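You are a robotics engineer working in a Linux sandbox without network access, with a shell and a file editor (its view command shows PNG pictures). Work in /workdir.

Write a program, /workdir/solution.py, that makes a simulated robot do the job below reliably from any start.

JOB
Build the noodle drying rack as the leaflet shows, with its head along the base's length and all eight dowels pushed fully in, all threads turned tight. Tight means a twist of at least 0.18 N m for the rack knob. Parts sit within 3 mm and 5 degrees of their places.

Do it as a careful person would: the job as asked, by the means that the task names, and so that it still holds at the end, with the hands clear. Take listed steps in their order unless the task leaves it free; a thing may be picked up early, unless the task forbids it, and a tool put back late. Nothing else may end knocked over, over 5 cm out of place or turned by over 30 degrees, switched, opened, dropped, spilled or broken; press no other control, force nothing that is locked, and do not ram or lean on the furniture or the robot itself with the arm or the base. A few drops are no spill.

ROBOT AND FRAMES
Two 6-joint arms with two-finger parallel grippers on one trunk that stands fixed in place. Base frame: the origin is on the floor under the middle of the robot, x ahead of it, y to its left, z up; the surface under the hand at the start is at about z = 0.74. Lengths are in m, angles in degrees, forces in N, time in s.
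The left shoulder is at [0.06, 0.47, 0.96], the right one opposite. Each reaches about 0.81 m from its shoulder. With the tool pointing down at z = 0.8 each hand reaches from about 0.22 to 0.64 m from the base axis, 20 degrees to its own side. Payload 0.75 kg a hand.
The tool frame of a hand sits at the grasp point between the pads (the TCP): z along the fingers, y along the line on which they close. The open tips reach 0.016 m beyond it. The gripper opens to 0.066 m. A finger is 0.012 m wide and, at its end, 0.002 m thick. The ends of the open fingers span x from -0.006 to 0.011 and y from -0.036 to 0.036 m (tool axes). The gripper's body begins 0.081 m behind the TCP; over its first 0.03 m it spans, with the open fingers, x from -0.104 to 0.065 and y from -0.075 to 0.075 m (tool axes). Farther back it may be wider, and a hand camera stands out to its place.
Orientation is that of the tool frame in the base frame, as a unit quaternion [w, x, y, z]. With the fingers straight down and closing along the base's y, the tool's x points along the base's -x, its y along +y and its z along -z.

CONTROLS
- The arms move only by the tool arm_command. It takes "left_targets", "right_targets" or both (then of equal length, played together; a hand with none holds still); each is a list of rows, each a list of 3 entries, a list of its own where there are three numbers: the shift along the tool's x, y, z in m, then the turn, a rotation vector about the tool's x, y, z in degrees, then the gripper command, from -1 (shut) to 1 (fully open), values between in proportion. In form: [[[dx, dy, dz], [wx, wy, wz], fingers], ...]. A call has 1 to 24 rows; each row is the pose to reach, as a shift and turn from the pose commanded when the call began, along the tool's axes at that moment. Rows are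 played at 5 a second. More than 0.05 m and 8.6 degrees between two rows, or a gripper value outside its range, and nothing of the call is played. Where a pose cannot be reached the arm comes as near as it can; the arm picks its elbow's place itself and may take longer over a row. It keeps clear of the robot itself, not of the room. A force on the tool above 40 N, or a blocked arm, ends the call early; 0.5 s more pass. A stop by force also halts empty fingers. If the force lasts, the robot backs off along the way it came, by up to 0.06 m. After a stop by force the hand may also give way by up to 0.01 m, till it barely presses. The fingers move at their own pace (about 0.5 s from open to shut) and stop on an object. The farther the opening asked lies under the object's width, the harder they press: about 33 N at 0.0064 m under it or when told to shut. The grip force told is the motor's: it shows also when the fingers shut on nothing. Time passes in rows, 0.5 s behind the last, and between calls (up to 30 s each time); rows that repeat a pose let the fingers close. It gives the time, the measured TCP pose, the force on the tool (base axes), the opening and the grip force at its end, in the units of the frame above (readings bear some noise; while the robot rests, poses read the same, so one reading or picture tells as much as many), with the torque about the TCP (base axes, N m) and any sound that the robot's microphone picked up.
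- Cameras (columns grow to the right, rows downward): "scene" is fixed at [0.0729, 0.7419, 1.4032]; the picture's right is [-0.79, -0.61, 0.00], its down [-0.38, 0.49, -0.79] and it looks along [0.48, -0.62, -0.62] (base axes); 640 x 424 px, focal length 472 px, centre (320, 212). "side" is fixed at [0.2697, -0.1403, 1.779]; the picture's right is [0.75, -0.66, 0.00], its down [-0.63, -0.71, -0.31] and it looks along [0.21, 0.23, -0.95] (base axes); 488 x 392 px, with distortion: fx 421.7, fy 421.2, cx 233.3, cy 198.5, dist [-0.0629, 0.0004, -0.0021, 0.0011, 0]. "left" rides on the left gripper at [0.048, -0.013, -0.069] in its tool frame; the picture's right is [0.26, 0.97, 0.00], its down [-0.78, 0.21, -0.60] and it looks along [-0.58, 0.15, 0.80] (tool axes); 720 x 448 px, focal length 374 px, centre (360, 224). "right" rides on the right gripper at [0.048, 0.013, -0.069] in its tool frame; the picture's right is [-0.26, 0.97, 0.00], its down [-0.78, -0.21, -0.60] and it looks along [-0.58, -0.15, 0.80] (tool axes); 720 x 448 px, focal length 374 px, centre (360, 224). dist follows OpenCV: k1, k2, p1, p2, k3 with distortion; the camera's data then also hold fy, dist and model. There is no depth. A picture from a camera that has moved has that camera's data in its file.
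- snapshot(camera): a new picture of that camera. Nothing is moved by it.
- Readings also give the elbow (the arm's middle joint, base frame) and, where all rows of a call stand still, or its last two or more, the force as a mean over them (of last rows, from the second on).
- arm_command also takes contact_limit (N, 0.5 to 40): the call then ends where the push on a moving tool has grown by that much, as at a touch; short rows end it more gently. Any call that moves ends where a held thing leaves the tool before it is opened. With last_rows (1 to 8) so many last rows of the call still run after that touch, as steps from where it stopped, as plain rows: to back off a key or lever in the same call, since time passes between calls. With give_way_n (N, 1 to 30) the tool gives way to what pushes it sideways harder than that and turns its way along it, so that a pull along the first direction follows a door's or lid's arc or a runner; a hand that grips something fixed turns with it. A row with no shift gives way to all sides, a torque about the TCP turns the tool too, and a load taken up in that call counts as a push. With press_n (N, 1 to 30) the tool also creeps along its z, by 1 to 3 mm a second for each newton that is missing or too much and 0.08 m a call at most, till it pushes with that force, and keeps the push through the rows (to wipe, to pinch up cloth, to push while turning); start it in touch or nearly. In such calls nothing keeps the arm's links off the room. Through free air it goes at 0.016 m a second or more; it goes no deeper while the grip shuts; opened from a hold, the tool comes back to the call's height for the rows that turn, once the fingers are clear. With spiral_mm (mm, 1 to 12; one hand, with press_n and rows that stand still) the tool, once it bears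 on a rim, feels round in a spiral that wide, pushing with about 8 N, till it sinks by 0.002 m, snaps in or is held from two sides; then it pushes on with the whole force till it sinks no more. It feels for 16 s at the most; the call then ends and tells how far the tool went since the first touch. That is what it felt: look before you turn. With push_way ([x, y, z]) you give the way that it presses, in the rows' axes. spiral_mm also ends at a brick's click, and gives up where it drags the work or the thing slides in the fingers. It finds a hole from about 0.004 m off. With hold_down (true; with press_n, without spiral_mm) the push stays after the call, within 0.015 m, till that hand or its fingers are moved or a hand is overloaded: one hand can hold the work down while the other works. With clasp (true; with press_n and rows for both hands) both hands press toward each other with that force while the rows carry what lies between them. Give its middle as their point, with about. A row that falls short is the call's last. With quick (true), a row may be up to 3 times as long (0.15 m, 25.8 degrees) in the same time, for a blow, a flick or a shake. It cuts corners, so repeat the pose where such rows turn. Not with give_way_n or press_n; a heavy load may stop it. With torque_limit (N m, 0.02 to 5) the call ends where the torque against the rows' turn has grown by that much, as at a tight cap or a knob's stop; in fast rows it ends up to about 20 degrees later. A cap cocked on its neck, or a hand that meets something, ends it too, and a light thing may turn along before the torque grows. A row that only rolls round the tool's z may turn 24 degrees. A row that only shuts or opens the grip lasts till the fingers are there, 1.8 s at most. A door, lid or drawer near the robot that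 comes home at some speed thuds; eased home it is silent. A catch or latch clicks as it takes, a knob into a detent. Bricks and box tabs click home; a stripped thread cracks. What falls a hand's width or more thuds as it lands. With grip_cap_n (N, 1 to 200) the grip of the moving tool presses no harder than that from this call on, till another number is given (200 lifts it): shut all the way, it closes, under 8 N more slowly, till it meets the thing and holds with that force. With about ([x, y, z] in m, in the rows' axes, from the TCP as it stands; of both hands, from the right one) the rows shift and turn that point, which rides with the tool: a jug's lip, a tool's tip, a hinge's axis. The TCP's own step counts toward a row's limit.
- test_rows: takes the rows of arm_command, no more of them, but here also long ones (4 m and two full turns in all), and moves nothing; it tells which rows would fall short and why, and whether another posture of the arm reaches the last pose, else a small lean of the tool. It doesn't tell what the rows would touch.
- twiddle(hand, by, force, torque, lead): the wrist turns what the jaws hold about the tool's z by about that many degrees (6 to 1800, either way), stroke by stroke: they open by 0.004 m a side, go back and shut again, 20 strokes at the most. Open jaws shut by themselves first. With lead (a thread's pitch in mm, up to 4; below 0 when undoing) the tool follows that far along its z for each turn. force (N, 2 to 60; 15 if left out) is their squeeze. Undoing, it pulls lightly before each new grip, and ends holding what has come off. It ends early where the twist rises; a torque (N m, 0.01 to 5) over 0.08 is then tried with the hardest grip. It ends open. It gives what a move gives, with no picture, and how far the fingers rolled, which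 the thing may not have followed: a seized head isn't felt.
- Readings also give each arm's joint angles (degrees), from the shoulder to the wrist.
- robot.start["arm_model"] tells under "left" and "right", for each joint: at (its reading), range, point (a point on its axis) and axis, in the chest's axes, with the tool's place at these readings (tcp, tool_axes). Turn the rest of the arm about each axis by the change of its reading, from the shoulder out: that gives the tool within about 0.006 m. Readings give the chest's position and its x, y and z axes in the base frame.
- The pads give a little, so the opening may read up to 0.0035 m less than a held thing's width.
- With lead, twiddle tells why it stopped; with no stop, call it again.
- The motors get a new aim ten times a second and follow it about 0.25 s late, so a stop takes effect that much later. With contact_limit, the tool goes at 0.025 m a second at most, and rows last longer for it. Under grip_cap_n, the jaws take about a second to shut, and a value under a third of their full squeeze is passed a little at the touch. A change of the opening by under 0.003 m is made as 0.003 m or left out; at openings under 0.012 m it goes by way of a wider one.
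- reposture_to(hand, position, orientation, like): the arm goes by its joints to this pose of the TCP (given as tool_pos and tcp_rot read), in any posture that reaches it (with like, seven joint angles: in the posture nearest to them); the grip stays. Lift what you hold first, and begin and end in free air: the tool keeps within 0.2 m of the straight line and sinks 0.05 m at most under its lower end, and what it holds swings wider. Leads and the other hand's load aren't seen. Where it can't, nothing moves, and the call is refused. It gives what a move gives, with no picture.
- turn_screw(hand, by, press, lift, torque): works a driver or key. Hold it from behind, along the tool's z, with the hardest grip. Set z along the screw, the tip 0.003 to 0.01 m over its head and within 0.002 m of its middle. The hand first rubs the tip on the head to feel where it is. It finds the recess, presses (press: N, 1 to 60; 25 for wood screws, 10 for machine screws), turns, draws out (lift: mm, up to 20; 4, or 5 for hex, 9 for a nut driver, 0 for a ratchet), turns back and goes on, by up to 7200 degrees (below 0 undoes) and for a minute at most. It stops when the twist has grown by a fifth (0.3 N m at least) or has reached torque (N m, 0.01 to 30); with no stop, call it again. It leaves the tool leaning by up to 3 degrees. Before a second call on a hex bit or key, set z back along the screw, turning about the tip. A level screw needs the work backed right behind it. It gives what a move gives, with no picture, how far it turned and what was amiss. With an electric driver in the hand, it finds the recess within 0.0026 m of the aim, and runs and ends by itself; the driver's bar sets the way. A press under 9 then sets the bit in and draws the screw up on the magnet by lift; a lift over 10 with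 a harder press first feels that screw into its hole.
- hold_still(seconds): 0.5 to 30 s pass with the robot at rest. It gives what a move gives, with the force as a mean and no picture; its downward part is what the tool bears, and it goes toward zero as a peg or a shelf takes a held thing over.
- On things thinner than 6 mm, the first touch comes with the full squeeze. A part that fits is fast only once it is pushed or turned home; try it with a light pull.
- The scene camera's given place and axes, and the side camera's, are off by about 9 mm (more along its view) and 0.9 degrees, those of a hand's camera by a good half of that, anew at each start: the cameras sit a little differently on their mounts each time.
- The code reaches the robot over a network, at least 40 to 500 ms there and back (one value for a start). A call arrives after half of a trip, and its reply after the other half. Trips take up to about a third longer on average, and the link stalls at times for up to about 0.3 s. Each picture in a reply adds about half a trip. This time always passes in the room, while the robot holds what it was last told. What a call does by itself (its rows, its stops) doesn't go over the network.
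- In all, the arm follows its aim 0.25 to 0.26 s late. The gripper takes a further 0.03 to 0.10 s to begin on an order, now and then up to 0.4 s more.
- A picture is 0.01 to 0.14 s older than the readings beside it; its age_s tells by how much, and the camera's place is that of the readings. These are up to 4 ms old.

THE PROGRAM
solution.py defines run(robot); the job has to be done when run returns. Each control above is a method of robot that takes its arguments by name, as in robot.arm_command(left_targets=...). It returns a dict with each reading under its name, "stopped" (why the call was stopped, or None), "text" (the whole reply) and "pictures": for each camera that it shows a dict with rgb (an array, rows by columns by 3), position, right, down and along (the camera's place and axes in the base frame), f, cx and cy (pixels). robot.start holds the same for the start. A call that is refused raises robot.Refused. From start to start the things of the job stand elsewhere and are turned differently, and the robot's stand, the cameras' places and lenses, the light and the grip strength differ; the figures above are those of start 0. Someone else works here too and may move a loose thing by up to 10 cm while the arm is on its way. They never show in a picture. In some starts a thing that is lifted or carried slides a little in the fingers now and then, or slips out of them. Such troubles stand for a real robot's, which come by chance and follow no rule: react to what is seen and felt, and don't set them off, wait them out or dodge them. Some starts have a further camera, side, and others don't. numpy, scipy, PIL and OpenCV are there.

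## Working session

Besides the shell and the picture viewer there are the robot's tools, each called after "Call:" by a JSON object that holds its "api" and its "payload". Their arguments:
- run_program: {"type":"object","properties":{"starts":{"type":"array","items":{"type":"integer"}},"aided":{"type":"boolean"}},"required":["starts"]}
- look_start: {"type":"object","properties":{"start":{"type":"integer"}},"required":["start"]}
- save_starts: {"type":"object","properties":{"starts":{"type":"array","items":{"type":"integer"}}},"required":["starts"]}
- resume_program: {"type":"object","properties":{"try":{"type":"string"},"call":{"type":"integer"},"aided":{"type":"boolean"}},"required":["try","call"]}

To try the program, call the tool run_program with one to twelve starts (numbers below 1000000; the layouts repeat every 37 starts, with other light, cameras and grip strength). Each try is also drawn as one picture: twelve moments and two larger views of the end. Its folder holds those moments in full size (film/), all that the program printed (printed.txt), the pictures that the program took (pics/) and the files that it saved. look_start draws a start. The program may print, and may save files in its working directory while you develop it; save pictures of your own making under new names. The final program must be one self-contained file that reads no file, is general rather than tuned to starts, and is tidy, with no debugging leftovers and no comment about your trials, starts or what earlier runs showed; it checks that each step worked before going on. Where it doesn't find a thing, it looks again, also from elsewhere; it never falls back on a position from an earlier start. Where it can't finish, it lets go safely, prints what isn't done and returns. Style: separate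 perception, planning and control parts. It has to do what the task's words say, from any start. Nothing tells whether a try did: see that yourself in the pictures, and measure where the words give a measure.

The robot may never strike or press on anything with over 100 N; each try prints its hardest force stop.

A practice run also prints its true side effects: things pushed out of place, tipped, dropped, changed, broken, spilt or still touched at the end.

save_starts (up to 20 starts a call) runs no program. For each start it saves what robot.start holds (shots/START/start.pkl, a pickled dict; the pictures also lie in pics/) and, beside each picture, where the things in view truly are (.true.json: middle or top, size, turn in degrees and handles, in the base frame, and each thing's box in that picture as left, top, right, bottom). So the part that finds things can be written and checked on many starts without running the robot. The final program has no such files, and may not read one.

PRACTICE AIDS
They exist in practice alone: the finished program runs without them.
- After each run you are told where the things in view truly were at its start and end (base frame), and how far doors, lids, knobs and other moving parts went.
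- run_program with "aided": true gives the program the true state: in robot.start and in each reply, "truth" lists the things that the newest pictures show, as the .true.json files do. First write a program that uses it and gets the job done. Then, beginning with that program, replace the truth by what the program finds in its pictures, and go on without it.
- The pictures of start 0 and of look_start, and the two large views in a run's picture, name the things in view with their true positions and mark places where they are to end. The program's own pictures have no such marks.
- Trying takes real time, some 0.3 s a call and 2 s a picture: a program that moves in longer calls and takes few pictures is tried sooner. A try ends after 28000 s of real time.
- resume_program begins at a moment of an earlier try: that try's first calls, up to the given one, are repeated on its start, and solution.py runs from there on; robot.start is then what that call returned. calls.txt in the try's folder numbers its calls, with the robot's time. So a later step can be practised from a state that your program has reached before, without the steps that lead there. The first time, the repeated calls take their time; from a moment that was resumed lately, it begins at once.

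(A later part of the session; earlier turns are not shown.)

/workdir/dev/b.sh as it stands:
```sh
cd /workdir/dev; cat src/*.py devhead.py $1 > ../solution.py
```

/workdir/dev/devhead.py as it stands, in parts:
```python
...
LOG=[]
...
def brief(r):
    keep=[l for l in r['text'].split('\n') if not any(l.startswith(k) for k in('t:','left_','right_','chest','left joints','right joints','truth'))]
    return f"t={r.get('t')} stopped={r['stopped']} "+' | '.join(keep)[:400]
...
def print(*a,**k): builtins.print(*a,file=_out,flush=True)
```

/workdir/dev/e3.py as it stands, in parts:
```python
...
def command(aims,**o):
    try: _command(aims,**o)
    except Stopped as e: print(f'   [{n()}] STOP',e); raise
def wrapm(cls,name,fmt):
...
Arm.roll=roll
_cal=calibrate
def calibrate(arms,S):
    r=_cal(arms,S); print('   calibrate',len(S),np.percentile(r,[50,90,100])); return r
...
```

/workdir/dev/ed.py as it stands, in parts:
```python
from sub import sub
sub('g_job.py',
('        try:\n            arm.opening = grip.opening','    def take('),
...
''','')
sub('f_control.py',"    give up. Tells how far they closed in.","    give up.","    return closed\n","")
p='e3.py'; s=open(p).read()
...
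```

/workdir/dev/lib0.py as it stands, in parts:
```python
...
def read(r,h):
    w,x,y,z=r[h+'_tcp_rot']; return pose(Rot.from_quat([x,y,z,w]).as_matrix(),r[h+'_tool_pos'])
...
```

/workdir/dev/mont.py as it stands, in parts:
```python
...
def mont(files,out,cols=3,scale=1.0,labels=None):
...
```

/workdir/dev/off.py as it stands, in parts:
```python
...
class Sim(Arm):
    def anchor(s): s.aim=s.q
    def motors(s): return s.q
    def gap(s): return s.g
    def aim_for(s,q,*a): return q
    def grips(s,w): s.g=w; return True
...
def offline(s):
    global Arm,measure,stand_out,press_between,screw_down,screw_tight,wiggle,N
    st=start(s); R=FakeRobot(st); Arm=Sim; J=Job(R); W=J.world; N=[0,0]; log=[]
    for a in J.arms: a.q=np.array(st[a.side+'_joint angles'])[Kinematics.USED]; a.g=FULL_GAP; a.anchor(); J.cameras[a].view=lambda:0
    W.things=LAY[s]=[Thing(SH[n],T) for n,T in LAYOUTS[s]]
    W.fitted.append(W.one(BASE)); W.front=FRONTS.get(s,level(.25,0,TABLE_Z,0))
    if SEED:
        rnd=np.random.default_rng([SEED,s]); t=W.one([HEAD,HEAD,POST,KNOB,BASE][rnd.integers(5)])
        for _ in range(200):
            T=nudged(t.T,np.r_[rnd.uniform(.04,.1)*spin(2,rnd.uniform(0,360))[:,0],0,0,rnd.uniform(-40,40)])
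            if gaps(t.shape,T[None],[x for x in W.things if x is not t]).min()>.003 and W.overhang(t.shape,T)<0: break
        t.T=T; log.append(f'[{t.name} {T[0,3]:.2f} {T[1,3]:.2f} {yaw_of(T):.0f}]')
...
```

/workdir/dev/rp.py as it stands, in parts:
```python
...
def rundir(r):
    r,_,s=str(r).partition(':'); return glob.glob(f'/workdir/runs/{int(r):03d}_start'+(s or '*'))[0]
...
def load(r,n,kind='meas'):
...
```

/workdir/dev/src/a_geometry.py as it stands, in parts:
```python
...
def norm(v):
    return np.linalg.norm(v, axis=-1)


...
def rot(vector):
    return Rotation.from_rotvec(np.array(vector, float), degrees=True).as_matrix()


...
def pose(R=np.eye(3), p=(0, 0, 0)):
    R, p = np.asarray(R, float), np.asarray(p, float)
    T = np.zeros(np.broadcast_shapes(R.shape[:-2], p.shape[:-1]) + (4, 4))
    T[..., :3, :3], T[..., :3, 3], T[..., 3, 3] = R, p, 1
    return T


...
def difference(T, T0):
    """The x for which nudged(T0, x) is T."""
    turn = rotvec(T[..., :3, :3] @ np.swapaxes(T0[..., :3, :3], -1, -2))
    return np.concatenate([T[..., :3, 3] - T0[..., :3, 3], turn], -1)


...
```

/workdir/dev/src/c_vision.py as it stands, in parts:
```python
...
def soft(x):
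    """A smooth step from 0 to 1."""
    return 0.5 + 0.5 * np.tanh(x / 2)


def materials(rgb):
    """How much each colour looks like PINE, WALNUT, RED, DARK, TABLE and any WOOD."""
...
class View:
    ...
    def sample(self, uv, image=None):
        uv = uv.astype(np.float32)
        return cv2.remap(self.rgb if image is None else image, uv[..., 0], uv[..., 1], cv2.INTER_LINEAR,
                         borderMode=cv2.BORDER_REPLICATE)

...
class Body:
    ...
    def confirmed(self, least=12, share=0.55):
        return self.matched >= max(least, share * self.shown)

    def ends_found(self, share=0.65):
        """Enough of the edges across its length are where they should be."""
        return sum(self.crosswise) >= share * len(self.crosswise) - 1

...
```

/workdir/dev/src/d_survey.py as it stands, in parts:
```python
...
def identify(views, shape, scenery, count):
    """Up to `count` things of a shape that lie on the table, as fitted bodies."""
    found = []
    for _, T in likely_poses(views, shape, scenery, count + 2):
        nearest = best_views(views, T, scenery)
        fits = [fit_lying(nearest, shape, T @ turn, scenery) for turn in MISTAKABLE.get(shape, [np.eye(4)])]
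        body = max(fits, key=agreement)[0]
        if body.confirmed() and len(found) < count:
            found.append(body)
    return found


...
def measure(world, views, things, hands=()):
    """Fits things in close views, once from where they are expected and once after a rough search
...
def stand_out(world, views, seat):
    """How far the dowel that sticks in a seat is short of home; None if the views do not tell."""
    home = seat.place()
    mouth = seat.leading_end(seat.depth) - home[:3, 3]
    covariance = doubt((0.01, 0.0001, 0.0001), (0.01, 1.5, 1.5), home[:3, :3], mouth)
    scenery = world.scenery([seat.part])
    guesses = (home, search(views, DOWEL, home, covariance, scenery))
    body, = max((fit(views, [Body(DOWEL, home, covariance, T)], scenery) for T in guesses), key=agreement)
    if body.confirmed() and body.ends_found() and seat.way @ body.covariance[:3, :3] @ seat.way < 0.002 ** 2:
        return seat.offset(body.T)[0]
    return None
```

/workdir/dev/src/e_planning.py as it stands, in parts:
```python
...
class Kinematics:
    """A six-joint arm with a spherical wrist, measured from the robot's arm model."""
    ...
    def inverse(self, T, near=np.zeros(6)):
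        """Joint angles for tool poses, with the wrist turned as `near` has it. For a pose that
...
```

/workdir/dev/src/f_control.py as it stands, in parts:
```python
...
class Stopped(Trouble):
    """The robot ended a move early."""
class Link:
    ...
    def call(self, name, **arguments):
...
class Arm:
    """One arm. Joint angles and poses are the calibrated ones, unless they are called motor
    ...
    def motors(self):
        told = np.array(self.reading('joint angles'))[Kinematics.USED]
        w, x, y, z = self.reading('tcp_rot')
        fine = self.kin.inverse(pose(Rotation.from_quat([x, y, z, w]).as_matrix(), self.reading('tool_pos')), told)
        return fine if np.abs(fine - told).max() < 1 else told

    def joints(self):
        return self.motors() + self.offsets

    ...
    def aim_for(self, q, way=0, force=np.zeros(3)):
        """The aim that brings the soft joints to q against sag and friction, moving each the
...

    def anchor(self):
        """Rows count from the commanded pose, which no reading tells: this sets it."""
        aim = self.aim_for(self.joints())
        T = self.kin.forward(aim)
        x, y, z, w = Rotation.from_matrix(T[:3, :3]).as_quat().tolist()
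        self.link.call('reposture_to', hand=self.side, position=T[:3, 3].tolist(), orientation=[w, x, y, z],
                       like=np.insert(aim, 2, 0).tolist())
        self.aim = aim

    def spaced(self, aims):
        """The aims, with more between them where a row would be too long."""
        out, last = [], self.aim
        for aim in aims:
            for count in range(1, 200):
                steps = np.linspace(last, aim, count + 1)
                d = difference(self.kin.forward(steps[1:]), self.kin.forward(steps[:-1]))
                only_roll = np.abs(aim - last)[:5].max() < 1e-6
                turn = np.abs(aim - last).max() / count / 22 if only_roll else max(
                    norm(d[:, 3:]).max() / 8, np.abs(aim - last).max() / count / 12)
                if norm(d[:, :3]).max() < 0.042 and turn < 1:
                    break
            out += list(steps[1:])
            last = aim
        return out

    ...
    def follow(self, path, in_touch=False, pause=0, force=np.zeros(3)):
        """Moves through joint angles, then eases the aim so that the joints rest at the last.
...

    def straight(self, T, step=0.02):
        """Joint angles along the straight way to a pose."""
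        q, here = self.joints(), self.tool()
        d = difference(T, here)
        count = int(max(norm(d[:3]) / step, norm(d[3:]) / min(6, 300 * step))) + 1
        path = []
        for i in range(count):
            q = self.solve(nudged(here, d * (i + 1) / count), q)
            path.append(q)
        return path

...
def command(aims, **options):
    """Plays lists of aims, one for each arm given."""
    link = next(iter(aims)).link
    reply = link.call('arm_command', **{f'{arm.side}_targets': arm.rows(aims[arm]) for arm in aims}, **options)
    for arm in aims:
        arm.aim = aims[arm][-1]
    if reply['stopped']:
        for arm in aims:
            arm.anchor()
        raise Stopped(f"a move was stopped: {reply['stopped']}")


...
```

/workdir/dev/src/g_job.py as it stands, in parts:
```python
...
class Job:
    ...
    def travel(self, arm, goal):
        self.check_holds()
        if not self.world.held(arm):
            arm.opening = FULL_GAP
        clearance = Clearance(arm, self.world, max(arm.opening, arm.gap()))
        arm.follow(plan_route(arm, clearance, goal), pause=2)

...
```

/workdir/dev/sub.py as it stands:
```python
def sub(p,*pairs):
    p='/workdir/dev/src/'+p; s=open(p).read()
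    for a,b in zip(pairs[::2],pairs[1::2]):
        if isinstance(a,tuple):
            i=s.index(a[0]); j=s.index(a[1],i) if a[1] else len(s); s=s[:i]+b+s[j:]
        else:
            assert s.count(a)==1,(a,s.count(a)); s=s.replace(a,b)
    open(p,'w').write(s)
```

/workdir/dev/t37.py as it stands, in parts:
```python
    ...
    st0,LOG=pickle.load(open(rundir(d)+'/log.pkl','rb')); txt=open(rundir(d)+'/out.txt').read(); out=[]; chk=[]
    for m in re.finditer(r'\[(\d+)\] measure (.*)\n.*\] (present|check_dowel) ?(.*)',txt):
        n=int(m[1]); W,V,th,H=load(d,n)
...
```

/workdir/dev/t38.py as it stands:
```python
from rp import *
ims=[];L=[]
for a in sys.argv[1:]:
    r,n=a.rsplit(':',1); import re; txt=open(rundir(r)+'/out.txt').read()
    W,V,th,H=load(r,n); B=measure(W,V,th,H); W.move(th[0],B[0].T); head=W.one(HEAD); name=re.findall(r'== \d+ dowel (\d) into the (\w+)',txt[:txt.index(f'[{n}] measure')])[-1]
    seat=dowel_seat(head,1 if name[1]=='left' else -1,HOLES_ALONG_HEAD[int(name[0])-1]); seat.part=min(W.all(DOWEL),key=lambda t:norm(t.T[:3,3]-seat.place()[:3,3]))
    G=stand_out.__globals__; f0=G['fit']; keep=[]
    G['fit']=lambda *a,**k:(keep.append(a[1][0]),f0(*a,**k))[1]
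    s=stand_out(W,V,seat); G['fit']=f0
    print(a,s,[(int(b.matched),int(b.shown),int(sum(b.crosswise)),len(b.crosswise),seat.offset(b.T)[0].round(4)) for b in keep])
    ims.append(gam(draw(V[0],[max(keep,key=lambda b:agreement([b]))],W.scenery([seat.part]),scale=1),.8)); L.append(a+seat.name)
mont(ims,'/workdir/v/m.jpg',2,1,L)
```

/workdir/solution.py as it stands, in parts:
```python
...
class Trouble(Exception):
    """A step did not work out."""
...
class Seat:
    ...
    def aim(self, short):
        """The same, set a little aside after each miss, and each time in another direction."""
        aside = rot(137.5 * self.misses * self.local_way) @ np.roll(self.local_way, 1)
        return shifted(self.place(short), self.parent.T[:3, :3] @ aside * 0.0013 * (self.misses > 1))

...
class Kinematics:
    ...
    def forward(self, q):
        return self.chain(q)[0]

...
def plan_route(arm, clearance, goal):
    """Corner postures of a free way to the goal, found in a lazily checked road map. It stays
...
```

View /workdir/v/m.jpg

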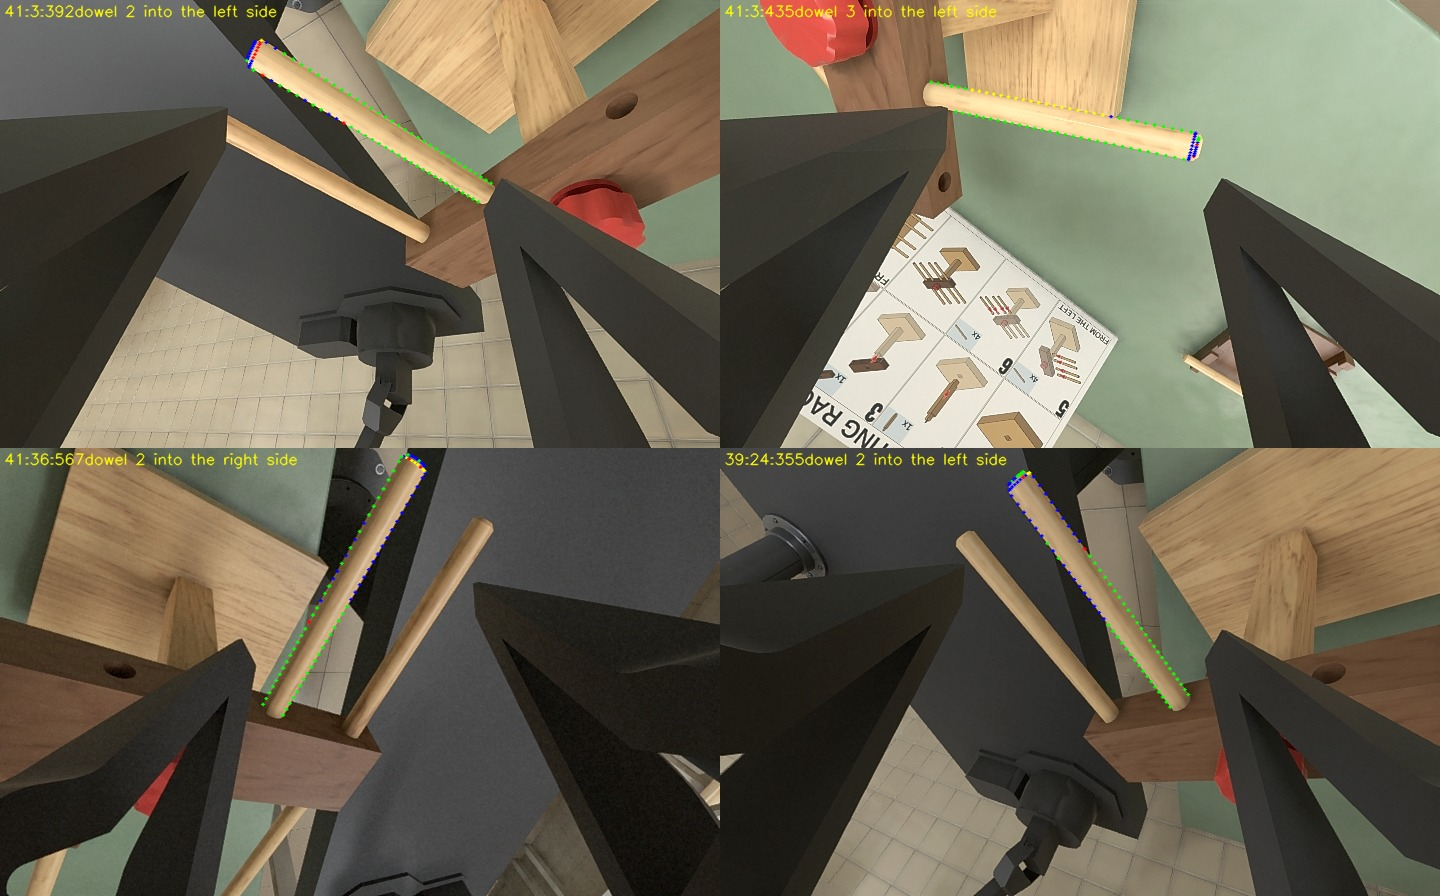

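```bash
cd /workdir/dev; export OMP_NUM_THREADS=1; sed -n 1,92p src/c_vision.py; cat > t39.py <<'EOF'
from rp import *
for a,(x0,y0,x1,y1) in (('41:3:435',(455,142,490,150)),('41:32:372',(345,195,332,238))):
    r,n=a.rsplit(':',1); W,V,th,H=load(r,n); v=V[0]
    uv=np.linspace((x0,y0),(x1,y1),15); c=v.sample(uv); print(np.c_[c.round(0),materials(c).round(1)])
    print('white px', (v.rgb.min(-1)>235).mean(), np.percentile(v.rgb.reshape(-1,3),99.5,axis=0))
EOF
python t39.py; cat o1.txt | grep -c .; grep FAIL o1.txt
```

```text
# ================================================================================ perception

TABLE, WOOD = 4, 5
OUTLINE, CREASE, SHADOWED = range(3)


def soft(x):
    """A smooth step from 0 to 1."""
    return 0.5 + 0.5 * np.tanh(x / 2)


def materials(rgb):
    """How much each colour looks like PINE, WALNUT, RED, DARK, TABLE and any WOOD."""
    L = np.log(rgb + 8)
    warm, yellow, bright = L[..., 0] - L[..., 1], L[..., 1] - L[..., 2], rgb.max(-1)
    table = soft((0.15 * yellow - 0.053 - warm) / 0.015) * soft((yellow - 0.1) / 0.02) * soft((bright - 36) / 4)
    red = soft((warm - yellow - 0.25) / 0.04)
    wood = soft((warm - 0.165) / 0.015) * soft((yellow - 0.2) / 0.02) * (1 - red)
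    pine = soft((yellow - warm - 0.08) / 0.03)
    dark = soft((55 - bright) / 5) * soft((0.15 - warm) / 0.02) * (1 - table)
    return np.stack([wood * pine, wood * (1 - pine), red, dark, table, wood], -1)


class Camera:
    """A hand's camera. Its colour cast is evened out by the green of the table."""

    def __init__(self, arm):
        self.arm, self.casts = arm, []

    def view(self):
        picture = self.arm.picture()
        sample = np.log(cv2.blur(picture['rgb'].astype(np.float32), (5, 5))[::4, ::4].reshape(-1, 3) + 8)
        green = sample[(sample[:, 0] < sample[:, 1] - 0.03) & (sample[:, 2] < sample[:, 1] - 0.11)
                       & (sample[:, 1] > 4.2)]
        if len(green) > 0.08 * len(sample):
            self.casts.append(np.median(green - green[:, 1:2], 0) - (-0.125, 0, -0.22))
        return View(self.arm, picture, np.median(self.casts or [np.zeros(3)], 0))


class View:
    """A picture, with the camera's pose as the arm's calibration gives it."""

    def __init__(self, arm, picture, cast):
        self.rgb = np.maximum((picture['rgb'] + 8.0) * np.exp(-cast) - 8, 0).astype(np.float32)
        self.f, self.centre = picture['f'], np.array([picture['cx'], picture['cy']]) - 0.5
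        self.size = np.array(self.rgb.shape[1::-1])
        self.arm, self.motors, self.hand = arm, arm.motors(), hand_shape(arm.gap())
        self.looks = materials(cv2.GaussianBlur(self.rgb, (0, 0), 0.8)).astype(np.float32)
        self.relocate()

    def relocate(self):
        self.T = self.arm.kin.forward(self.motors + self.arm.offsets) @ self.arm.mount

    def own_hand(self):
        return [(self.hand, self.T @ inv(self.arm.mount))]

    def project(self, points):
        local = (points - self.T[:3, 3]) @ self.T[:3, :3]
        return self.centre + self.f * local[..., :2] / np.maximum(local[..., 2:], 1e-3)

    def rays(self, uv):
        return np.c_[(uv - self.centre) / self.f, np.ones(len(uv))] @ self.T[:3, :3].T

    def within(self, uv, border=3):
        return ((uv > border) & (uv < self.size - 1 - border)).all(-1)

    def sample(self, uv, image=None):
        uv = uv.astype(np.float32)
        return cv2.remap(self.rgb if image is None else image, uv[..., 0], uv[..., 1], cv2.INTER_LINEAR,
                         borderMode=cv2.BORDER_REPLICATE)

    def material_map(self, material, blur):
        return cv2.GaussianBlur(np.ascontiguousarray(self.looks[..., material]), (0, 0), blur)

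    def unhidden(self, scene):
        """A mask of the pixels in which neither the hand nor the scene's things show."""
        columns, rows = self.size // 8
        uv = np.column_stack(grid(np.arange(rows), np.arange(columns))[::-1]) * 8 + 3.5
        free = np.isinf(cast([*scene, *self.own_hand()], self.T[:3, 3], self.rays(uv))[0])
        return cv2.resize(free.reshape(rows, columns).astype(np.float32), tuple(self.size)) ** 3

    def shows(self, points, scene=()):
        """Which points lie in the picture with nothing in front of them."""
        eye = self.T[:3, 3]
        return (self.within(self.project(points)) & ((points - eye) @ self.T[:3, 2] > 0.02)
                & (cast([*scene, *self.own_hand()], eye, unit(points - eye))[0] > norm(points - eye) - 0.004))


def cast(scene, origin, rays):
    """How far each ray runs till it meets one of the (shape, pose) pairs, and the material met."""
    nearest, met = np.full(len(rays), np.inf), np.full(len(rays), -1)
    for shape, T in scene:
[[[255.  242.  182.    0.    0.    0.    0.    0.    0. ]]

 [[255.  237.  179.    0.    0.    0.    0.    0.    0. ]]

 [[255.  242.  182.    0.    0.    0.    0.    0.    0. ]]

 [[255.  235.  176.    0.    0.    0.    0.    0.    0. ]]

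 [[255.  240.  182.    0.    0.    0.    0.    0.    0. ]]

 [[255.  240.  182.    0.    0.    0.    0.    0.    0. ]]

 [[255.  239.  182.    0.    0.    0.    0.    0.    0. ]]

 [[255.  240.  184.    0.    0.    0.    0.    0.    0. ]]

 [[255.  241.  180.    0.    0.    0.    0.    0.    0. ]]

 [[255.  235.  167.    0.    0.    0.    0.    0.    0. ]]

 [[255.  253.  195.    0.    0.    0.    0.    0.2   0. ]]

 [[148.  167.  131.    0.    0.    0.    0.    1.    0. ]]

 [[147.  170.  135.    0.    0.    0.    0.    1.    0. ]]

 [[148.  171.  135.    0.    0.    0.    0.    1.    0. ]]

 [[148.  171.  136.    0.    0.    0.    0.    1.    0. ]]]
white px 0.00130828373015873 [255. 241. 224.]
[[[241.  210.  155.    0.1   0.    0.    0.    0.    0.1]]

 [[239.  213.  157.    0.    0.    0.    0.    0.    0. ]]

 [[237.  209.  151.    0.1   0.    0.    0.    0.    0.1]]

 [[236.  208.  152.    0.1   0.    0.    0.    0.    0.1]]

 [[236.  206.  148.    0.1   0.    0.    0.    0.    0.1]]

 [[235.  205.  148.    0.1   0.    0.    0.    0.    0.1]]

 [[236.  205.  145.    0.1   0.    0.    0.    0.    0.1]]

 [[232.  199.  139.    0.3   0.    0.    0.    0.    0.3]]

 [[231.  194.  136.    0.5   0.    0.    0.    0.    0.5]]

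 [[229.  191.  133.    0.6   0.    0.    0.    0.    0.6]]

 [[203.  182.  132.    0.    0.    0.    0.    0.    0. ]]

 [[140.  156.  122.    0.    0.    0.    0.    1.    0. ]]

 [[140.  158.  128.    0.    0.    0.    0.    1.    0. ]]

 [[138.  156.  125.    0.    0.    0.    0.    1.    0. ]]

 [[137.  157.  124.    0.    0.    0.    0.    1.    0. ]]]
white px 0.0 [235. 208. 153.]
23
```

```bash
cd /workdir/dev; cat > /tmp/ed6.py <<'EOF'
import sys; sys.path.insert(0,'/workdir/dev')
from sub import sub
sub('c_vision.py','''    wood = soft((warm - 0.165) / 0.015)''','''    washed_out = np.maximum(bright - 210, 0) / 330
    wood = soft((warm + washed_out - 0.165) / 0.015)''')
sub('d_survey.py','body.confirmed() and body.ends_found() and','body.confirmed() and')
EOF
python /tmp/ed6.py; cat > t40.py <<'EOF'
from rp import *
import re
# regression of measure() against the logged results
for d in sys.argv[1:]:
    txt=open(rundir(d)+'/out.txt').read(); tot=np.zeros(4); 
    for m in re.finditer(r'\[(\d+)\] measure (.*)',txt):
        n=int(m[1]); W,V,th,H=load(d,n); B=measure(W,V,th,H)
        for t,b,o in zip(th,B,re.findall(r'(\d+)/(\d+)x(\d+)/(\d+) d=\[(.*?)\]',m[2])):
            d0=np.array(o[4].split(),float); d1=1000*difference(b.T,t.T)[:3]; tot+=[int(o[0]),b.matched,int(o[2]),sum(b.crosswise)]
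            if norm(d1-d0)>1.2 or b.matched<.9*int(o[0]): print('  ',n,t.name,'/'.join(o[:4]),'->',b.matched,b.shown,sum(b.crosswise),len(b.crosswise),d0,d1.round(1),m[2][m[2].find('relerr'):] if 'relerr' in m[2] else '')
    print(d,tot)
EOF
export OMP_NUM_THREADS=1; python t38.py 41:3:392 41:3:435; time python t40.py 41:3 41:32 41:0 41:35
```

```text
41:3:392 0.00017016881364782268 [(69, 79, 4, 11, np.float64(0.0002)), (69, 79, 4, 11, np.float64(0.0002))]
41:3:435 0.00017838250590084163 [(56, 56, 11, 11, np.float64(0.0002)), (56, 56, 11, 11, np.float64(0.0002))]
41:3 [9506. 9499. 3503. 3504.]
   370 dowel 52/69/0/10 -> 65 66 11 11 [-0.9  0.4  1.4] [1.  4.4 0.1] 
   372 dowel 55/72/0/9 -> 63 70 8 9 [-0.   0.1 -0.9] [ 1.9  4.  -1.3] 
41:32 [5693. 5716. 2142. 2160.]
   512 dowel 76/92/6/16 -> 91 99 16 16 [ 0.4  0.3 -1.5] [  0.3 -10.   -1.7] relerr [-1.  11.6  0.7]
41:0 [11488. 11483.  4305.  4314.]
41:35 [9894. 9890. 3797. 3805.]
real	1m39.425s
user	1m36.444s
sys	0m1.561s
```

```bash
cd /workdir/dev; export OMP_NUM_THREADS=1; cat t21.py | head -20; python t21.py 41:34 150 158 | cut -c1-330;  python t21.py 41:26 126 133 | cut -c1-330; cat > t41.py <<'EOF'
from rp import *
r=sys.argv[1]; ims=[];L=[]
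for n in sys.argv[2:]:
    png,f,c,m,g,side=pickle.load(open(f'{rundir(r)}/view_{n}.pkl','rb')); ims.append(cv2.resize(cv2.imdecode(png,1),None,fx=.66,fy=.66)); L.append(f'{n} {side}')
mont(ims,'/workdir/v/m.jpg',3,1,L)
EOF
ls ../runs/041_start34/view_1[1-6]* | xargs -n1 basename | tr '\n' ' '
```

```text
from rp import *
r=sys.argv[1]; st0,LOG=pickle.load(open(rundir(r)+'/log.pkl','rb')); side=sys.argv[2]
for i in range(int(sys.argv[3]),int(sys.argv[4])):
    name,a,rep=LOG[i]
    tr=[(x['name'][5:],x['centre'],x['yaw'],x.get('tilt')) for x in rep.get('truth',[]) if x['name'] in sys.argv[5:]]
    print(i+1,name[:5],[k[0]+str(len(v)) for k,v in a.items() if 'targets' in k] or a.get('camera',''),rep.get('t'),rep.get(side+'_tool_pos'),rep.get(side+'_contact_force'),rep.get(side+'_joint angles'),rep.get('stopped') or '',tr if name=='snapshot' else '')
view_117.pkl view_12.pkl view_120.pkl view_122.pkl view_124.pkl view_126.pkl view_129.pkl view_131.pkl view_133.pkl view_136.pkl view_138.pkl view_14.pkl view_141.pkl view_144.pkl view_148.pkl view_152.pkl view_157.pkl view_16.pkl view_160.pkl view_162.pkl view_165.pkl view_167.pkl Traceback (most recent call last):
  File "/workdir/dev/t21.py", line 3, in <module>
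    for i in range(int(sys.argv[3]),int(sys.argv[4])):
                                        ~~~~~~~~^^^
IndexError: list index out of range
Traceback (most recent call last):
  File "/workdir/dev/t21.py", line 3, in <module>
    for i in range(int(sys.argv[3]),int(sys.argv[4])):
                                        ~~~~~~~~^^^
IndexError: list index out of range
```

```bash
cd /workdir/dev; export OMP_NUM_THREADS=1; python t21.py 41:34 right 150 158 'rack base' 'rack post' | cut -c1-330;  python t21.py 41:26 left 125 134 'rack head' 'rack base' | cut -c1-330; python t41.py 41:34 117 120 122 124 126 129 148 152 157
```

```text
151 arm_c ['l5'] 325.5 [0.4634, -0.36, 0.8587] [0.2, 0.2, 0.3] [15.5, 8.9, 0.0, 134.8, -175.0, 6.2, 115.9]  
152 snaps left None None None None  [('base', [0.357, -0.061, 0.757], -104.0, 0), ('post', [0.357, -0.061, 0.865], -14.0, 0)]
153 arm_c ['l22'] 330.8 [0.4637, -0.3599, 0.859] [0.4, -1.6, 0.4] [15.5, 8.9, 0.0, 134.7, -174.9, 6.2, 115.9]  
154 arm_c ['r22'] 333.5 [0.3436, -0.1797, 0.7585] [-0.6, 1.6, -0.1] [50.5, 27.9, 0.0, 135.5, -156.0, 25.0, 160.6] stopped in row 11 (right hand): the force on the tool passed its limit at 40 N (the readings are from after the stop); the commanded pose is now the measured one 
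155 repos  334.4 [0.3435, -0.1797, 0.7585] [0.4, -0.8, -1.9] [50.6, 27.9, 0.0, 135.5, -155.8, 25.0, 160.5]  
156 arm_c ['r13'] 337.7 [0.2324, -0.1369, 0.8906] [1.5, 0.9, -4.0] [71.9, -1.3, 0.0, 136.2, -57.6, 21.0, 117.1]  
157 snaps right None None None None  [('base', [0.357, -0.061, 0.757], -104.0, 0), ('post', [0.357, -0.061, 0.865], -14.0, 0)]
158 arm_c ['r24'] 343.3 [0.4864, -0.3128, 0.9222] [-15.8, -4.7, -3.0] [16.6, 36.9, 0.0, 63.9, 8.3, 99.4, -71.2]  
126 snaps left None None None None  [('base', [0.41, 0.106, 0.757], -108.0, 0), ('head', [0.374, -0.123, 0.755], 179.0, 0)]
127 arm_c ['l3'] 286.1 [0.3729, -0.1247, 0.7644] [-5.6, 9.1, 1.0] [58.0, 67.2, 0.0, 38.6, 18.7, 50.7, -39.9]  
128 arm_c ['l10'] 289.0 [0.3729, -0.1252, 0.821] [-7.9, 11.5, -4.3] [58.0, 62.4, 0.0, 37.1, 17.3, 56.8, -37.4]  
129 arm_c ['l18'] 290.3 [0.3948, -0.1002, 0.8294] [-11.0, 15.2, -3.2] [56.6, 57.9, 0.0, 43.7, 12.1, 54.8, -26.6] stopped in row 4 (left hand): the force on the tool passed its limit at 40 N (the readings are from after the stop); the commanded pose is now the measured one 
130 repos  291.1 [0.3936, -0.0998, 0.8276] [8.6, -11.7, -2.8] [56.6, 57.9, 0.0, 44.0, 12.3, 54.7, -26.9]  
131 arm_c ['l17'] 295.1 [0.4053, 0.1036, 1.0183] [3.8, -4.7, -1.3] [52.6, 12.9, 0.0, 85.7, -17.8, 58.5, 42.3]  
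132 arm_c ['r24'] 300.6 [0.4051, 0.1039, 1.0185] [2.6, -4.0, -1.8] [52.6, 12.9, 0.0, 85.8, -17.8, 58.5, 42.3]  
133 snaps right None None None None  [('base', [0.41, 0.106, 0.757], -108.0, 0), ('head', [0.407, 0.106, 1.001], -108.0, 1)]
134 arm_c ['r24'] 306.2 [0.405, 0.104, 1.0188] [3.1, -3.2, -2.5] [52.7, 12.8, 0.0, 85.8, -17.8, 58.4, 42.3]  
```

View /workdir/v/m.jpg

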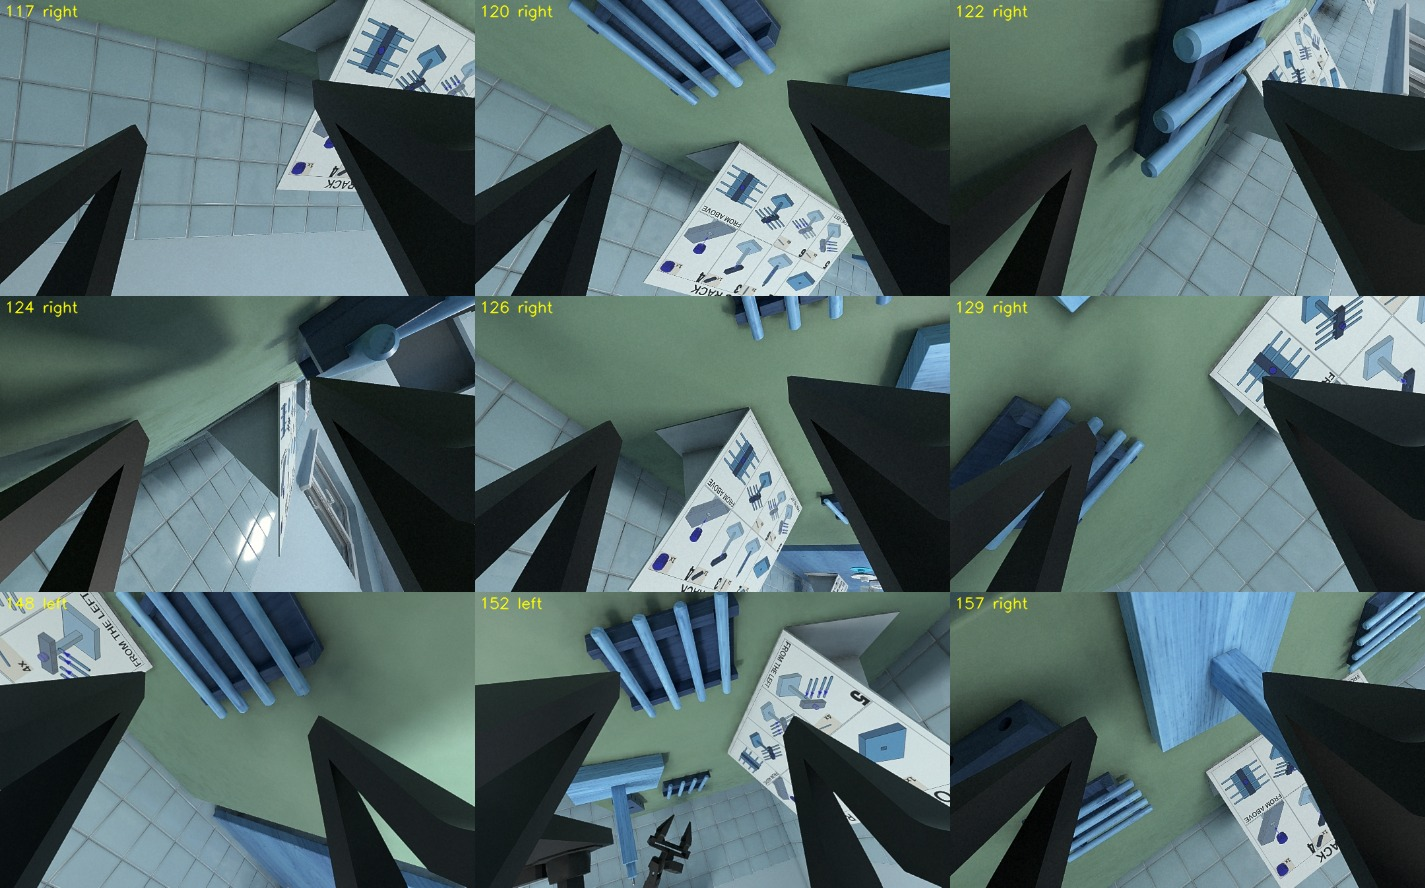

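```bash
cd /workdir/dev; export OMP_NUM_THREADS=1; cat > t42.py <<'EOF'
from rp import *
r=sys.argv[1]; st0,LOG=pickle.load(open(rundir(r)+'/log.pkl','rb')); side=sys.argv[2]
K=Kinematics(st0,side); C=None
for i,(name,a,rep) in enumerate(LOG[:int(sys.argv[4])]):
    if name=='reposture_to' and a['hand']==side:
        w,x,y,z=a['orientation']; C=pose(Rotation.from_quat([x,y,z,w]).as_matrix(),a['position'])
    rows=a.get(side+'_targets')
    if rows:
        Ts=C@pose(rot([x[1] for x in rows]),[x[0] for x in rows]); C=Ts[-1]
        if i>=int(sys.argv[3]):
            w,x,y,z=rep[side+'_tcp_rot']; M=pose(Rotation.from_quat([x,y,z,w]).as_matrix(),rep[side+'_tool_pos']); d=difference(M,C)
            txt=[l for l in rep['text'].split('\n') if not any(l.startswith(k) for k in('t:','left_','right_','chest','truth'))]
            print(i+1,len(rows),rep['t'],'off',(d[:3]*1000).round(0),round(norm(d[3:]),1),rep[side+'_joint angles'],'want',K.inverse(C).round(0),'min q5',K.inverse(Ts)[:,4].min().round(0),' | '.join(txt)[:300])
EOF
python t42.py 41:34 right 108 158
```

```text
109 5 249.9 off [ -1.  -6. -14.] 2.2 [41.2, 32.6, 0.0, 120.6, -63.6, -45.5, 22.3] want [ 41.  31. 120. -64. -46.  22.] min q5 -46.0 right joints allow a turn about the tool's z of: [150.0, -190.0]
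111 3 251.3 off [ -3.  -4. -12.] 1.7 [41.2, 32.6, 0.0, 120.6, -63.6, -45.5, 22.4] want [ 41.  31. 120. -63. -46.  22.] min q5 -46.0 right joints allow a turn about the tool's z of: [150.0, -190.0]
112 3 252.8 off [ -3.  -4. -12.] 1.6 [41.2, 32.6, 0.0, 120.6, -63.6, -45.5, 22.4] want [ 41.  31. 120. -63. -46.  22.] min q5 -46.0 right joints allow a turn about the tool's z of: [150.0, -190.0]
113 9 255.2 off [ -3.  -3. -13.] 1.7 [34.5, 24.6, 0.0, 129.7, -69.9, -48.8, 23.0] want [ 35.  23. 129. -70. -49.  23.] min q5 -49.0 right joints allow a turn about the tool's z of: [150.0, -190.0]
114 24 257.8 off [ 191.  215. -183.] 64.1 [19.9, 6.8, 0.0, 121.3, -57.9, 0.2, 24.8] want [ -6. -26. 104.  -6.  85.  -3.] min q5 -43.0 right hand out of reach, approached as far as the arm can: row 9 (row 9: the arm can't take that pose from this posture; short by 0.019 m and 4.0 degrees) | right joints allow a turn about the tool's z of: [360.0, -310.0]
115 3 259.1 off [ 192.  216. -176.] 64.6 [19.9, 6.7, 0.0, 120.8, -57.7, 0.2, 24.6] want [ -6. -26. 105.  -7.  85.  -3.] min q5 85.0 right joints allow a turn about the tool's z of: [220.0, -290.0]
116 19 259.9 off [ 256. -234.  -76.] 128.4 [20.3, 6.7, 0.0, 120.4, -57.7, 0.8, 25.6] want [ 66.  -3. 108. -12.  39. 138.] min q5 39.0 right hand out of reach, approached as far as the arm can: row 1 (row 1: the arm can't take that pose from this posture; short by 0.023 m and 4.0 degrees) | right joints allow a turn about the tool's z of: [210.0, -310.0]
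118 24 261.1 off [ 190. -244. -116.] 39.3 [20.3, 6.7, 0.0, 120.4, -58.4, 0.5, 25.3] want [ 71.  24.  63. -37.  91.   1.] min q5 41.0 right hand out of reach, approached as far as the arm can: row 1 (row 1: the arm can't take that pose from this posture; short by 0.008 m and 7.0 degrees) | right joints allow a turn about the tool's z of: [210.0, -310.0]
119 8 263.6 off [ 200. -217. -145.] 38.6 [40.3, -0.5, 0.0, 131.7, -51.5, 27.3, 18.1] want [ 84.  31.  56. -31. 117.  -2.] min q5 98.0 right joints allow a turn about the tool's z of: [150.0, -190.0]
121 17 268.2 off [ 219. -150. -218.] 40.3 [-13.7, 43.5, 0.0, 107.3, 72.8, 64.5, -98.1] want [ 37. -17. 123.  19.  63.   3.] min q5 63.0 right joints allow a turn about the tool's z of: [270.0, -70.0]
123 12 270.2 off [ 192. -104. -168.] 37.3 [-11.6, 69.1, 0.0, 52.0, 56.3, 83.3, -104.4] want [ 11.  19.  98.  27.  79. -79.] min q5 65.0 right hand out of reach, approached as far as the arm can: row 6 (row 6: joint 2 at its end (1 is at the shoulder); short by 0.006 m and 1.0 degrees) | right joints allow a turn about the tool's z of: [280.0, -70.0]
125 13 274.6 off [ 196. -208. -110.] 36.2 [14.5, 22.7, 0.0, 77.4, 3.4, 63.1, -69.8] want [ 57.  34.  40. -22. 118. -54.] min q5 83.0 right joints allow a turn about the tool's z of: [240.0, -100.0]
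127 24 280.5 off [249. -94. -60.] 37.1 [47.4, 11.2, 0.0, 122.3, -78.6, 13.1, 136.4] want [ 88.  12.  98. -28.  69.  90.] min q5 69.0 right joints allow a turn about the tool's z of: [40.0, -310.0]
128 1 281.3 off [246. -97. -69.] 36.5 [47.4, 11.2, 0.0, 123.1, -82.8, 13.0, 141.0] want [ 88.  12.  98. -28.  70.  90.] min q5 70.0 right joints allow a turn about the tool's z of: [40.0, -310.0]
130 17 286.5 off [ 195. -126. -152.] 36.9 [17.1, 9.0, 0.0, 135.1, -173.1, 9.3, 110.9] want [ 69. -12. 118. -35.  70. -25.] min q5 70.0 right joints allow a turn about the tool's z of: [60.0, -280.0]
132 9 287.6 off [  68. -122.  -71.] 48.6 [17.0, 10.5, 0.0, 132.7, -174.7, 6.2, 111.7] want [ 36.  14.  97.  -2.  66. -71.] min q5 66.0 right hand out of reach, approached as far as the arm can: row 1 (row 1: joint 4 at its end (1 is at the shoulder); short by 0.019 m and 5.0 degrees) | right joints allow a turn about the tool's z of: [60.0, -280.0]
134 19 288.6 off [ 135.  162. -270.] 78.5 [15.8, 10.1, 0.0, 134.2, -175.4, 6.1, 116.9] want [ -6. -26. 105.  -7.  85.  -3.] min q5 67.0 right hand out of reach, approached as far as the arm can: row 1 (row 1: joint 4 at its end (1 is at the shoulder); short by 0.01 m and 2.0 degrees) | right joints allow a turn about the tool's z of: [60.0, -290.0]
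139 5 298.6 off [ 134.  161. -265.] 78.7 [15.6, 9.2, 0.0, 134.6, -175.8, 6.3, 117.0] want [ -6. -26. 105.  -7.  85.  -3.] min q5 85.0 right joints allow a turn about the tool's z of: [50.0, -290.0]
142 5 303.5 off [ 133.  160. -265.] 78.4 [15.6, 9.1, 0.0, 134.8, -175.8, 6.3, 117.3] want [ -6. -26. 105.  -7.  85.  -3.] min q5 85.0 right joints allow a turn about the tool's z of: [50.0, -290.0]
145 5 309.8 off [ 133.  160. -265.] 78.6 [15.5, 9.0, 0.0, 134.9, -175.4, 6.2, 116.7] want [ -6. -26. 105.  -7.  85.  -3.] min q5 85.0 right joints allow a turn about the tool's z of: [50.0, -290.0]
149 5 318.4 off [ 133.  159. -265.] 78.9 [15.5, 8.9, 0.0, 134.9, -175.1, 6.0, 115.8] want [ -6. -26. 105.  -7.  85.  -3.] min q5 85.0 right joints allow a turn about the tool's z of: [50.0, -290.0]
154 22 333.5 off [ -63. -177. -271.] 114.2 [50.5, 27.9, 0.0, 135.5, -156.0, 25.0, 160.6] want [ 56.  24.  69.  -9.  55. 128.] min q5 55.0 right joints allow a turn about the tool's z of: [10.0, -330.0] | stops so far: 1, the hardest at 40 N | stopped in row 11 (right hand): the force on the tool passed its limit at 40 N (the readings are from after the stop); the commanded pose is now the measured one
156 13 337.7 off [-1. -3. -7.] 1.3 [71.9, -1.3, 0.0, 136.2, -57.6, 21.0, 117.1] want [ 72.  -2. 136. -58.  21. 117.] min q5 -24.0 right joints allow a turn about the tool's z of: [60.0, -290.0] | stops so far: 1, the hardest at 40 N
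158 24 343.3 off [-4.  0. -6.] 0.7 [16.6, 36.9, 0.0, 63.9, 8.3, 99.4, -71.2] want [ 16.  37.  62.   9. 100. -72.] min q5 24.0 right joints allow a turn about the tool's z of: [240.0, -100.0] | stops so far: 1, the hardest at 40 N
```

```bash
cd /workdir/dev; export OMP_NUM_THREADS=1; cat > t43.py <<'EOF'
from rp import *
import re
cross=0
for d in sorted(glob.glob('/workdir/runs/03[3-9]_*')+glob.glob('/workdir/runs/04*')):
    if not glob.glob(d+'/log.pkl'): continue
    st0,LOG=pickle.load(open(d+'/log.pkl','rb')); hits=[]; last={}
    for i,(name,a,rep) in enumerate(LOG):
        for l in rep.get('text','').split('\n'):
            if 'out of reach' in l: hits.append((i+1,l[:5],l[l.find('can:')+5:][:110]))
            elif l and not any(l.startswith(k) for k in('t:','left_','right_','chest','truth','left joints','right joints','stops so far','stopped in row')): last[re.sub(r'[-\d.]+','#',l)[:100]]=1
        for s in('left','right'):
            if s+'_joint angles' in rep:
                q5=rep[s+'_joint angles'][5]; cross+=q5*last.get(s,1)<0; last[s]=q5
    if hits: print(d[-14:],len(hits),*hits[:3],sep='\n    ')
    globals().setdefault('ALL',set()).update(k for k in last if k not in('left','right'))
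print('crossings',cross); print(*sorted(ALL)[:30],sep='\n')
EOF
python t43.py; grep -c . o1.txt; grep FAIL o1.txt
```

```text
ns/041_start34
    6
    (114, 'right', "row 9 (row 9: the arm can't take that pose from this posture; short by 0.019 m and 4.0 degrees)")
    (116, 'right', "row 1 (row 1: the arm can't take that pose from this posture; short by 0.023 m and 4.0 degrees)")
    (118, 'right', "row 1 (row 1: the arm can't take that pose from this posture; short by 0.008 m and 7.0 degrees)")
crossings 186
heard: thud
stopped (right hand): the held thing left the tool; the commanded pose is now the measured one
taken
37
```

```bash
cd /workdir/dev; cat o1.txt | cut -c1-170 | awk '{print $NF}' | tr '\n' ' '; cat > /tmp/ed7.py <<'EOF'
import sys; sys.path.insert(0,'/workdir/dev')
from sub import sub
sub('f_control.py',('    def anchor(self):','    def spaced('),'''    def go_by_joints(self, aim):
        T = self.kin.forward(aim)
        x, y, z, w = Rotation.from_matrix(T[:3, :3]).as_quat().tolist()
        self.link.call('reposture_to', hand=self.side, position=T[:3, 3].tolist(), orientation=[w, x, y, z],
                       like=np.insert(aim, 2, 0).tolist())
        self.aim = aim

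    def anchor(self):
        """Rows count from the commanded pose, which no reading tells: this sets it."""
        self.go_by_joints(self.aim_for(self.joints()))

''','''    def straight(self, T, step=0.02):''','''    def travel(self, route):
        """Follows corner postures through free air. Rows can stick where the wrist is nearly
        straight, so such a stretch is made by the joints."""
        done = 0
        for i, steps in enumerate(np.linspace([self.joints(), *route[:-1]], route, 60, axis=1)):
            stretch = steps[np.abs(steps[:, 4]) < 8]
            if len(stretch):
                self.follow([*route[done:i], stretch[0]], pause=2)
                with suppress(Trouble):
                    self.go_by_joints(self.aim_for(stretch[-1]))
                done = i
        self.follow(route[done:], pause=2)

    def straight(self, T, step=0.02):''',
'''    if reply['stopped']:
        for arm in aims:
            arm.anchor()
        raise Stopped(f"a move was stopped: {reply['stopped']}")
''','''    astray = 'out of reach' in reply['text'] or any(np.abs(arm.motors() - arm.aim).max() > 20 for arm in aims)
    if reply['stopped'] or astray:
        for arm in aims:
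            arm.anchor()
        if reply['stopped']:
            raise Stopped(f"a move was stopped: {reply['stopped']}")
        raise Trouble('an arm did not follow its rows')
''')
sub('g_job.py','arm.follow(plan_route(arm, clearance, goal), pause=2)','arm.travel(plan_route(arm, clearance, goal))')
EOF
python /tmp/ed7.py; python - <<'EOF'
import re
p='/workdir/dev/off.py'; s=open(p).read()
s=s.replace("    def motors(s): return s.q\n","    def motors(s): return s.q\n    def go_by_joints(s,q): s.q=s.aim=q\n"); open(p,'w').write(s)
p='/workdir/dev/e3.py'; s=open(p).read()
s=s.replace("    except Stopped as e: print(f'   [{n()}] STOP',e); raise","    except Trouble as e: print(f'   [{n()}] STOP',e); raise")
s=s.replace("_cal=calibrate\n","""_gbj=Arm.go_by_joints
def gbj(self,aim):
    q0=self.motors(); t=self.link.readings['t']
    try: _gbj(self,aim)
    except Trouble as e: print('   JUMP refused',e); raise
    if np.abs(q0-aim).max()>4: print(f'   [{n()}] jump',q0.round(0),aim.round(0),'off',(self.motors()-aim).round(1),round(self.link.readings['t']-t,1))
Arm.go_by_joints=gbj
_cal=calibrate
""")
open(p,'w').write(s)
EOF
export OMP_NUM_THREADS=1; timeout 500 python off.py 33 34 | tail -5; echo 'dict()' > cfg.txt; sh b.sh e3.py; python -c "import ast;ast.parse(open('../solution.py').read())"
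```

```text
8s 9s 7s 8s 6s 8s 6s 10s 7s 15s 8s 8s 11s 10s 5s 7s 8s 9s 8s 7s 8s 8s 6s 11s 11s 6s 20s 8s 8s 7s 8s 7s 6s 11s 8s 8s 9s Traceback (most recent call last):
  File "/workdir/dev/off.py", line 56, in <module>
    for s in (map(int,sys.argv[1:]) if sys.argv[1:] else range(37)): offline(s)
                                                                     ~~~~~~~^^^
  File "/workdir/dev/off.py", line 41, in offline
    if k<=int(os.environ.get('LAST',99)): step()
                                          ~~~~^^
  File "/workdir/dev/src/g_job.py", line 478, in <lambda>
    yield seat.name, lambda: self.fit_dowel(seat, seats)
                             ~~~~~~~~~~~~~~^^^^^^^^^^^^^
  File "/workdir/dev/src/g_job.py", line 454, in fit_dowel
    if not self.check_dowel(arm, seat):
           ~~~~~~~~~~~~~~~~^^^^^^^^^^^
  File "/workdir/dev/src/g_job.py", line 427, in check_dowel
    across.append(unit(dowel.T[:3, 3] - views[0].T[:3, 3]))
                                        ^^^^^^^^^^
AttributeError: 'int' object has no attribute 'T'
```

```bash
cd /workdir/dev; sed -i 's/J.cameras\[a\].view=lambda:0/J.cameras[a].view=lambda a=a:Thing(KNOB,a.tool())/' off.py; export OMP_NUM_THREADS=1; timeout 500 python off.py 33 34 | tail -5
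```

```text
33 pL1 aside:head hR1 slidebL(0.36,-0.04,0) hR1 kR2 dL1 dL1 dL1 dL0 dR0 dR1 dR1 dR0 [242, 2652] 12s
34 pL1 slidebL(0.42,0.10,-18) hL1 kL1 dL0 dL1 dL0 dL0 dR0 dR0 dR1 dR0 [230, 2523] 6s
```

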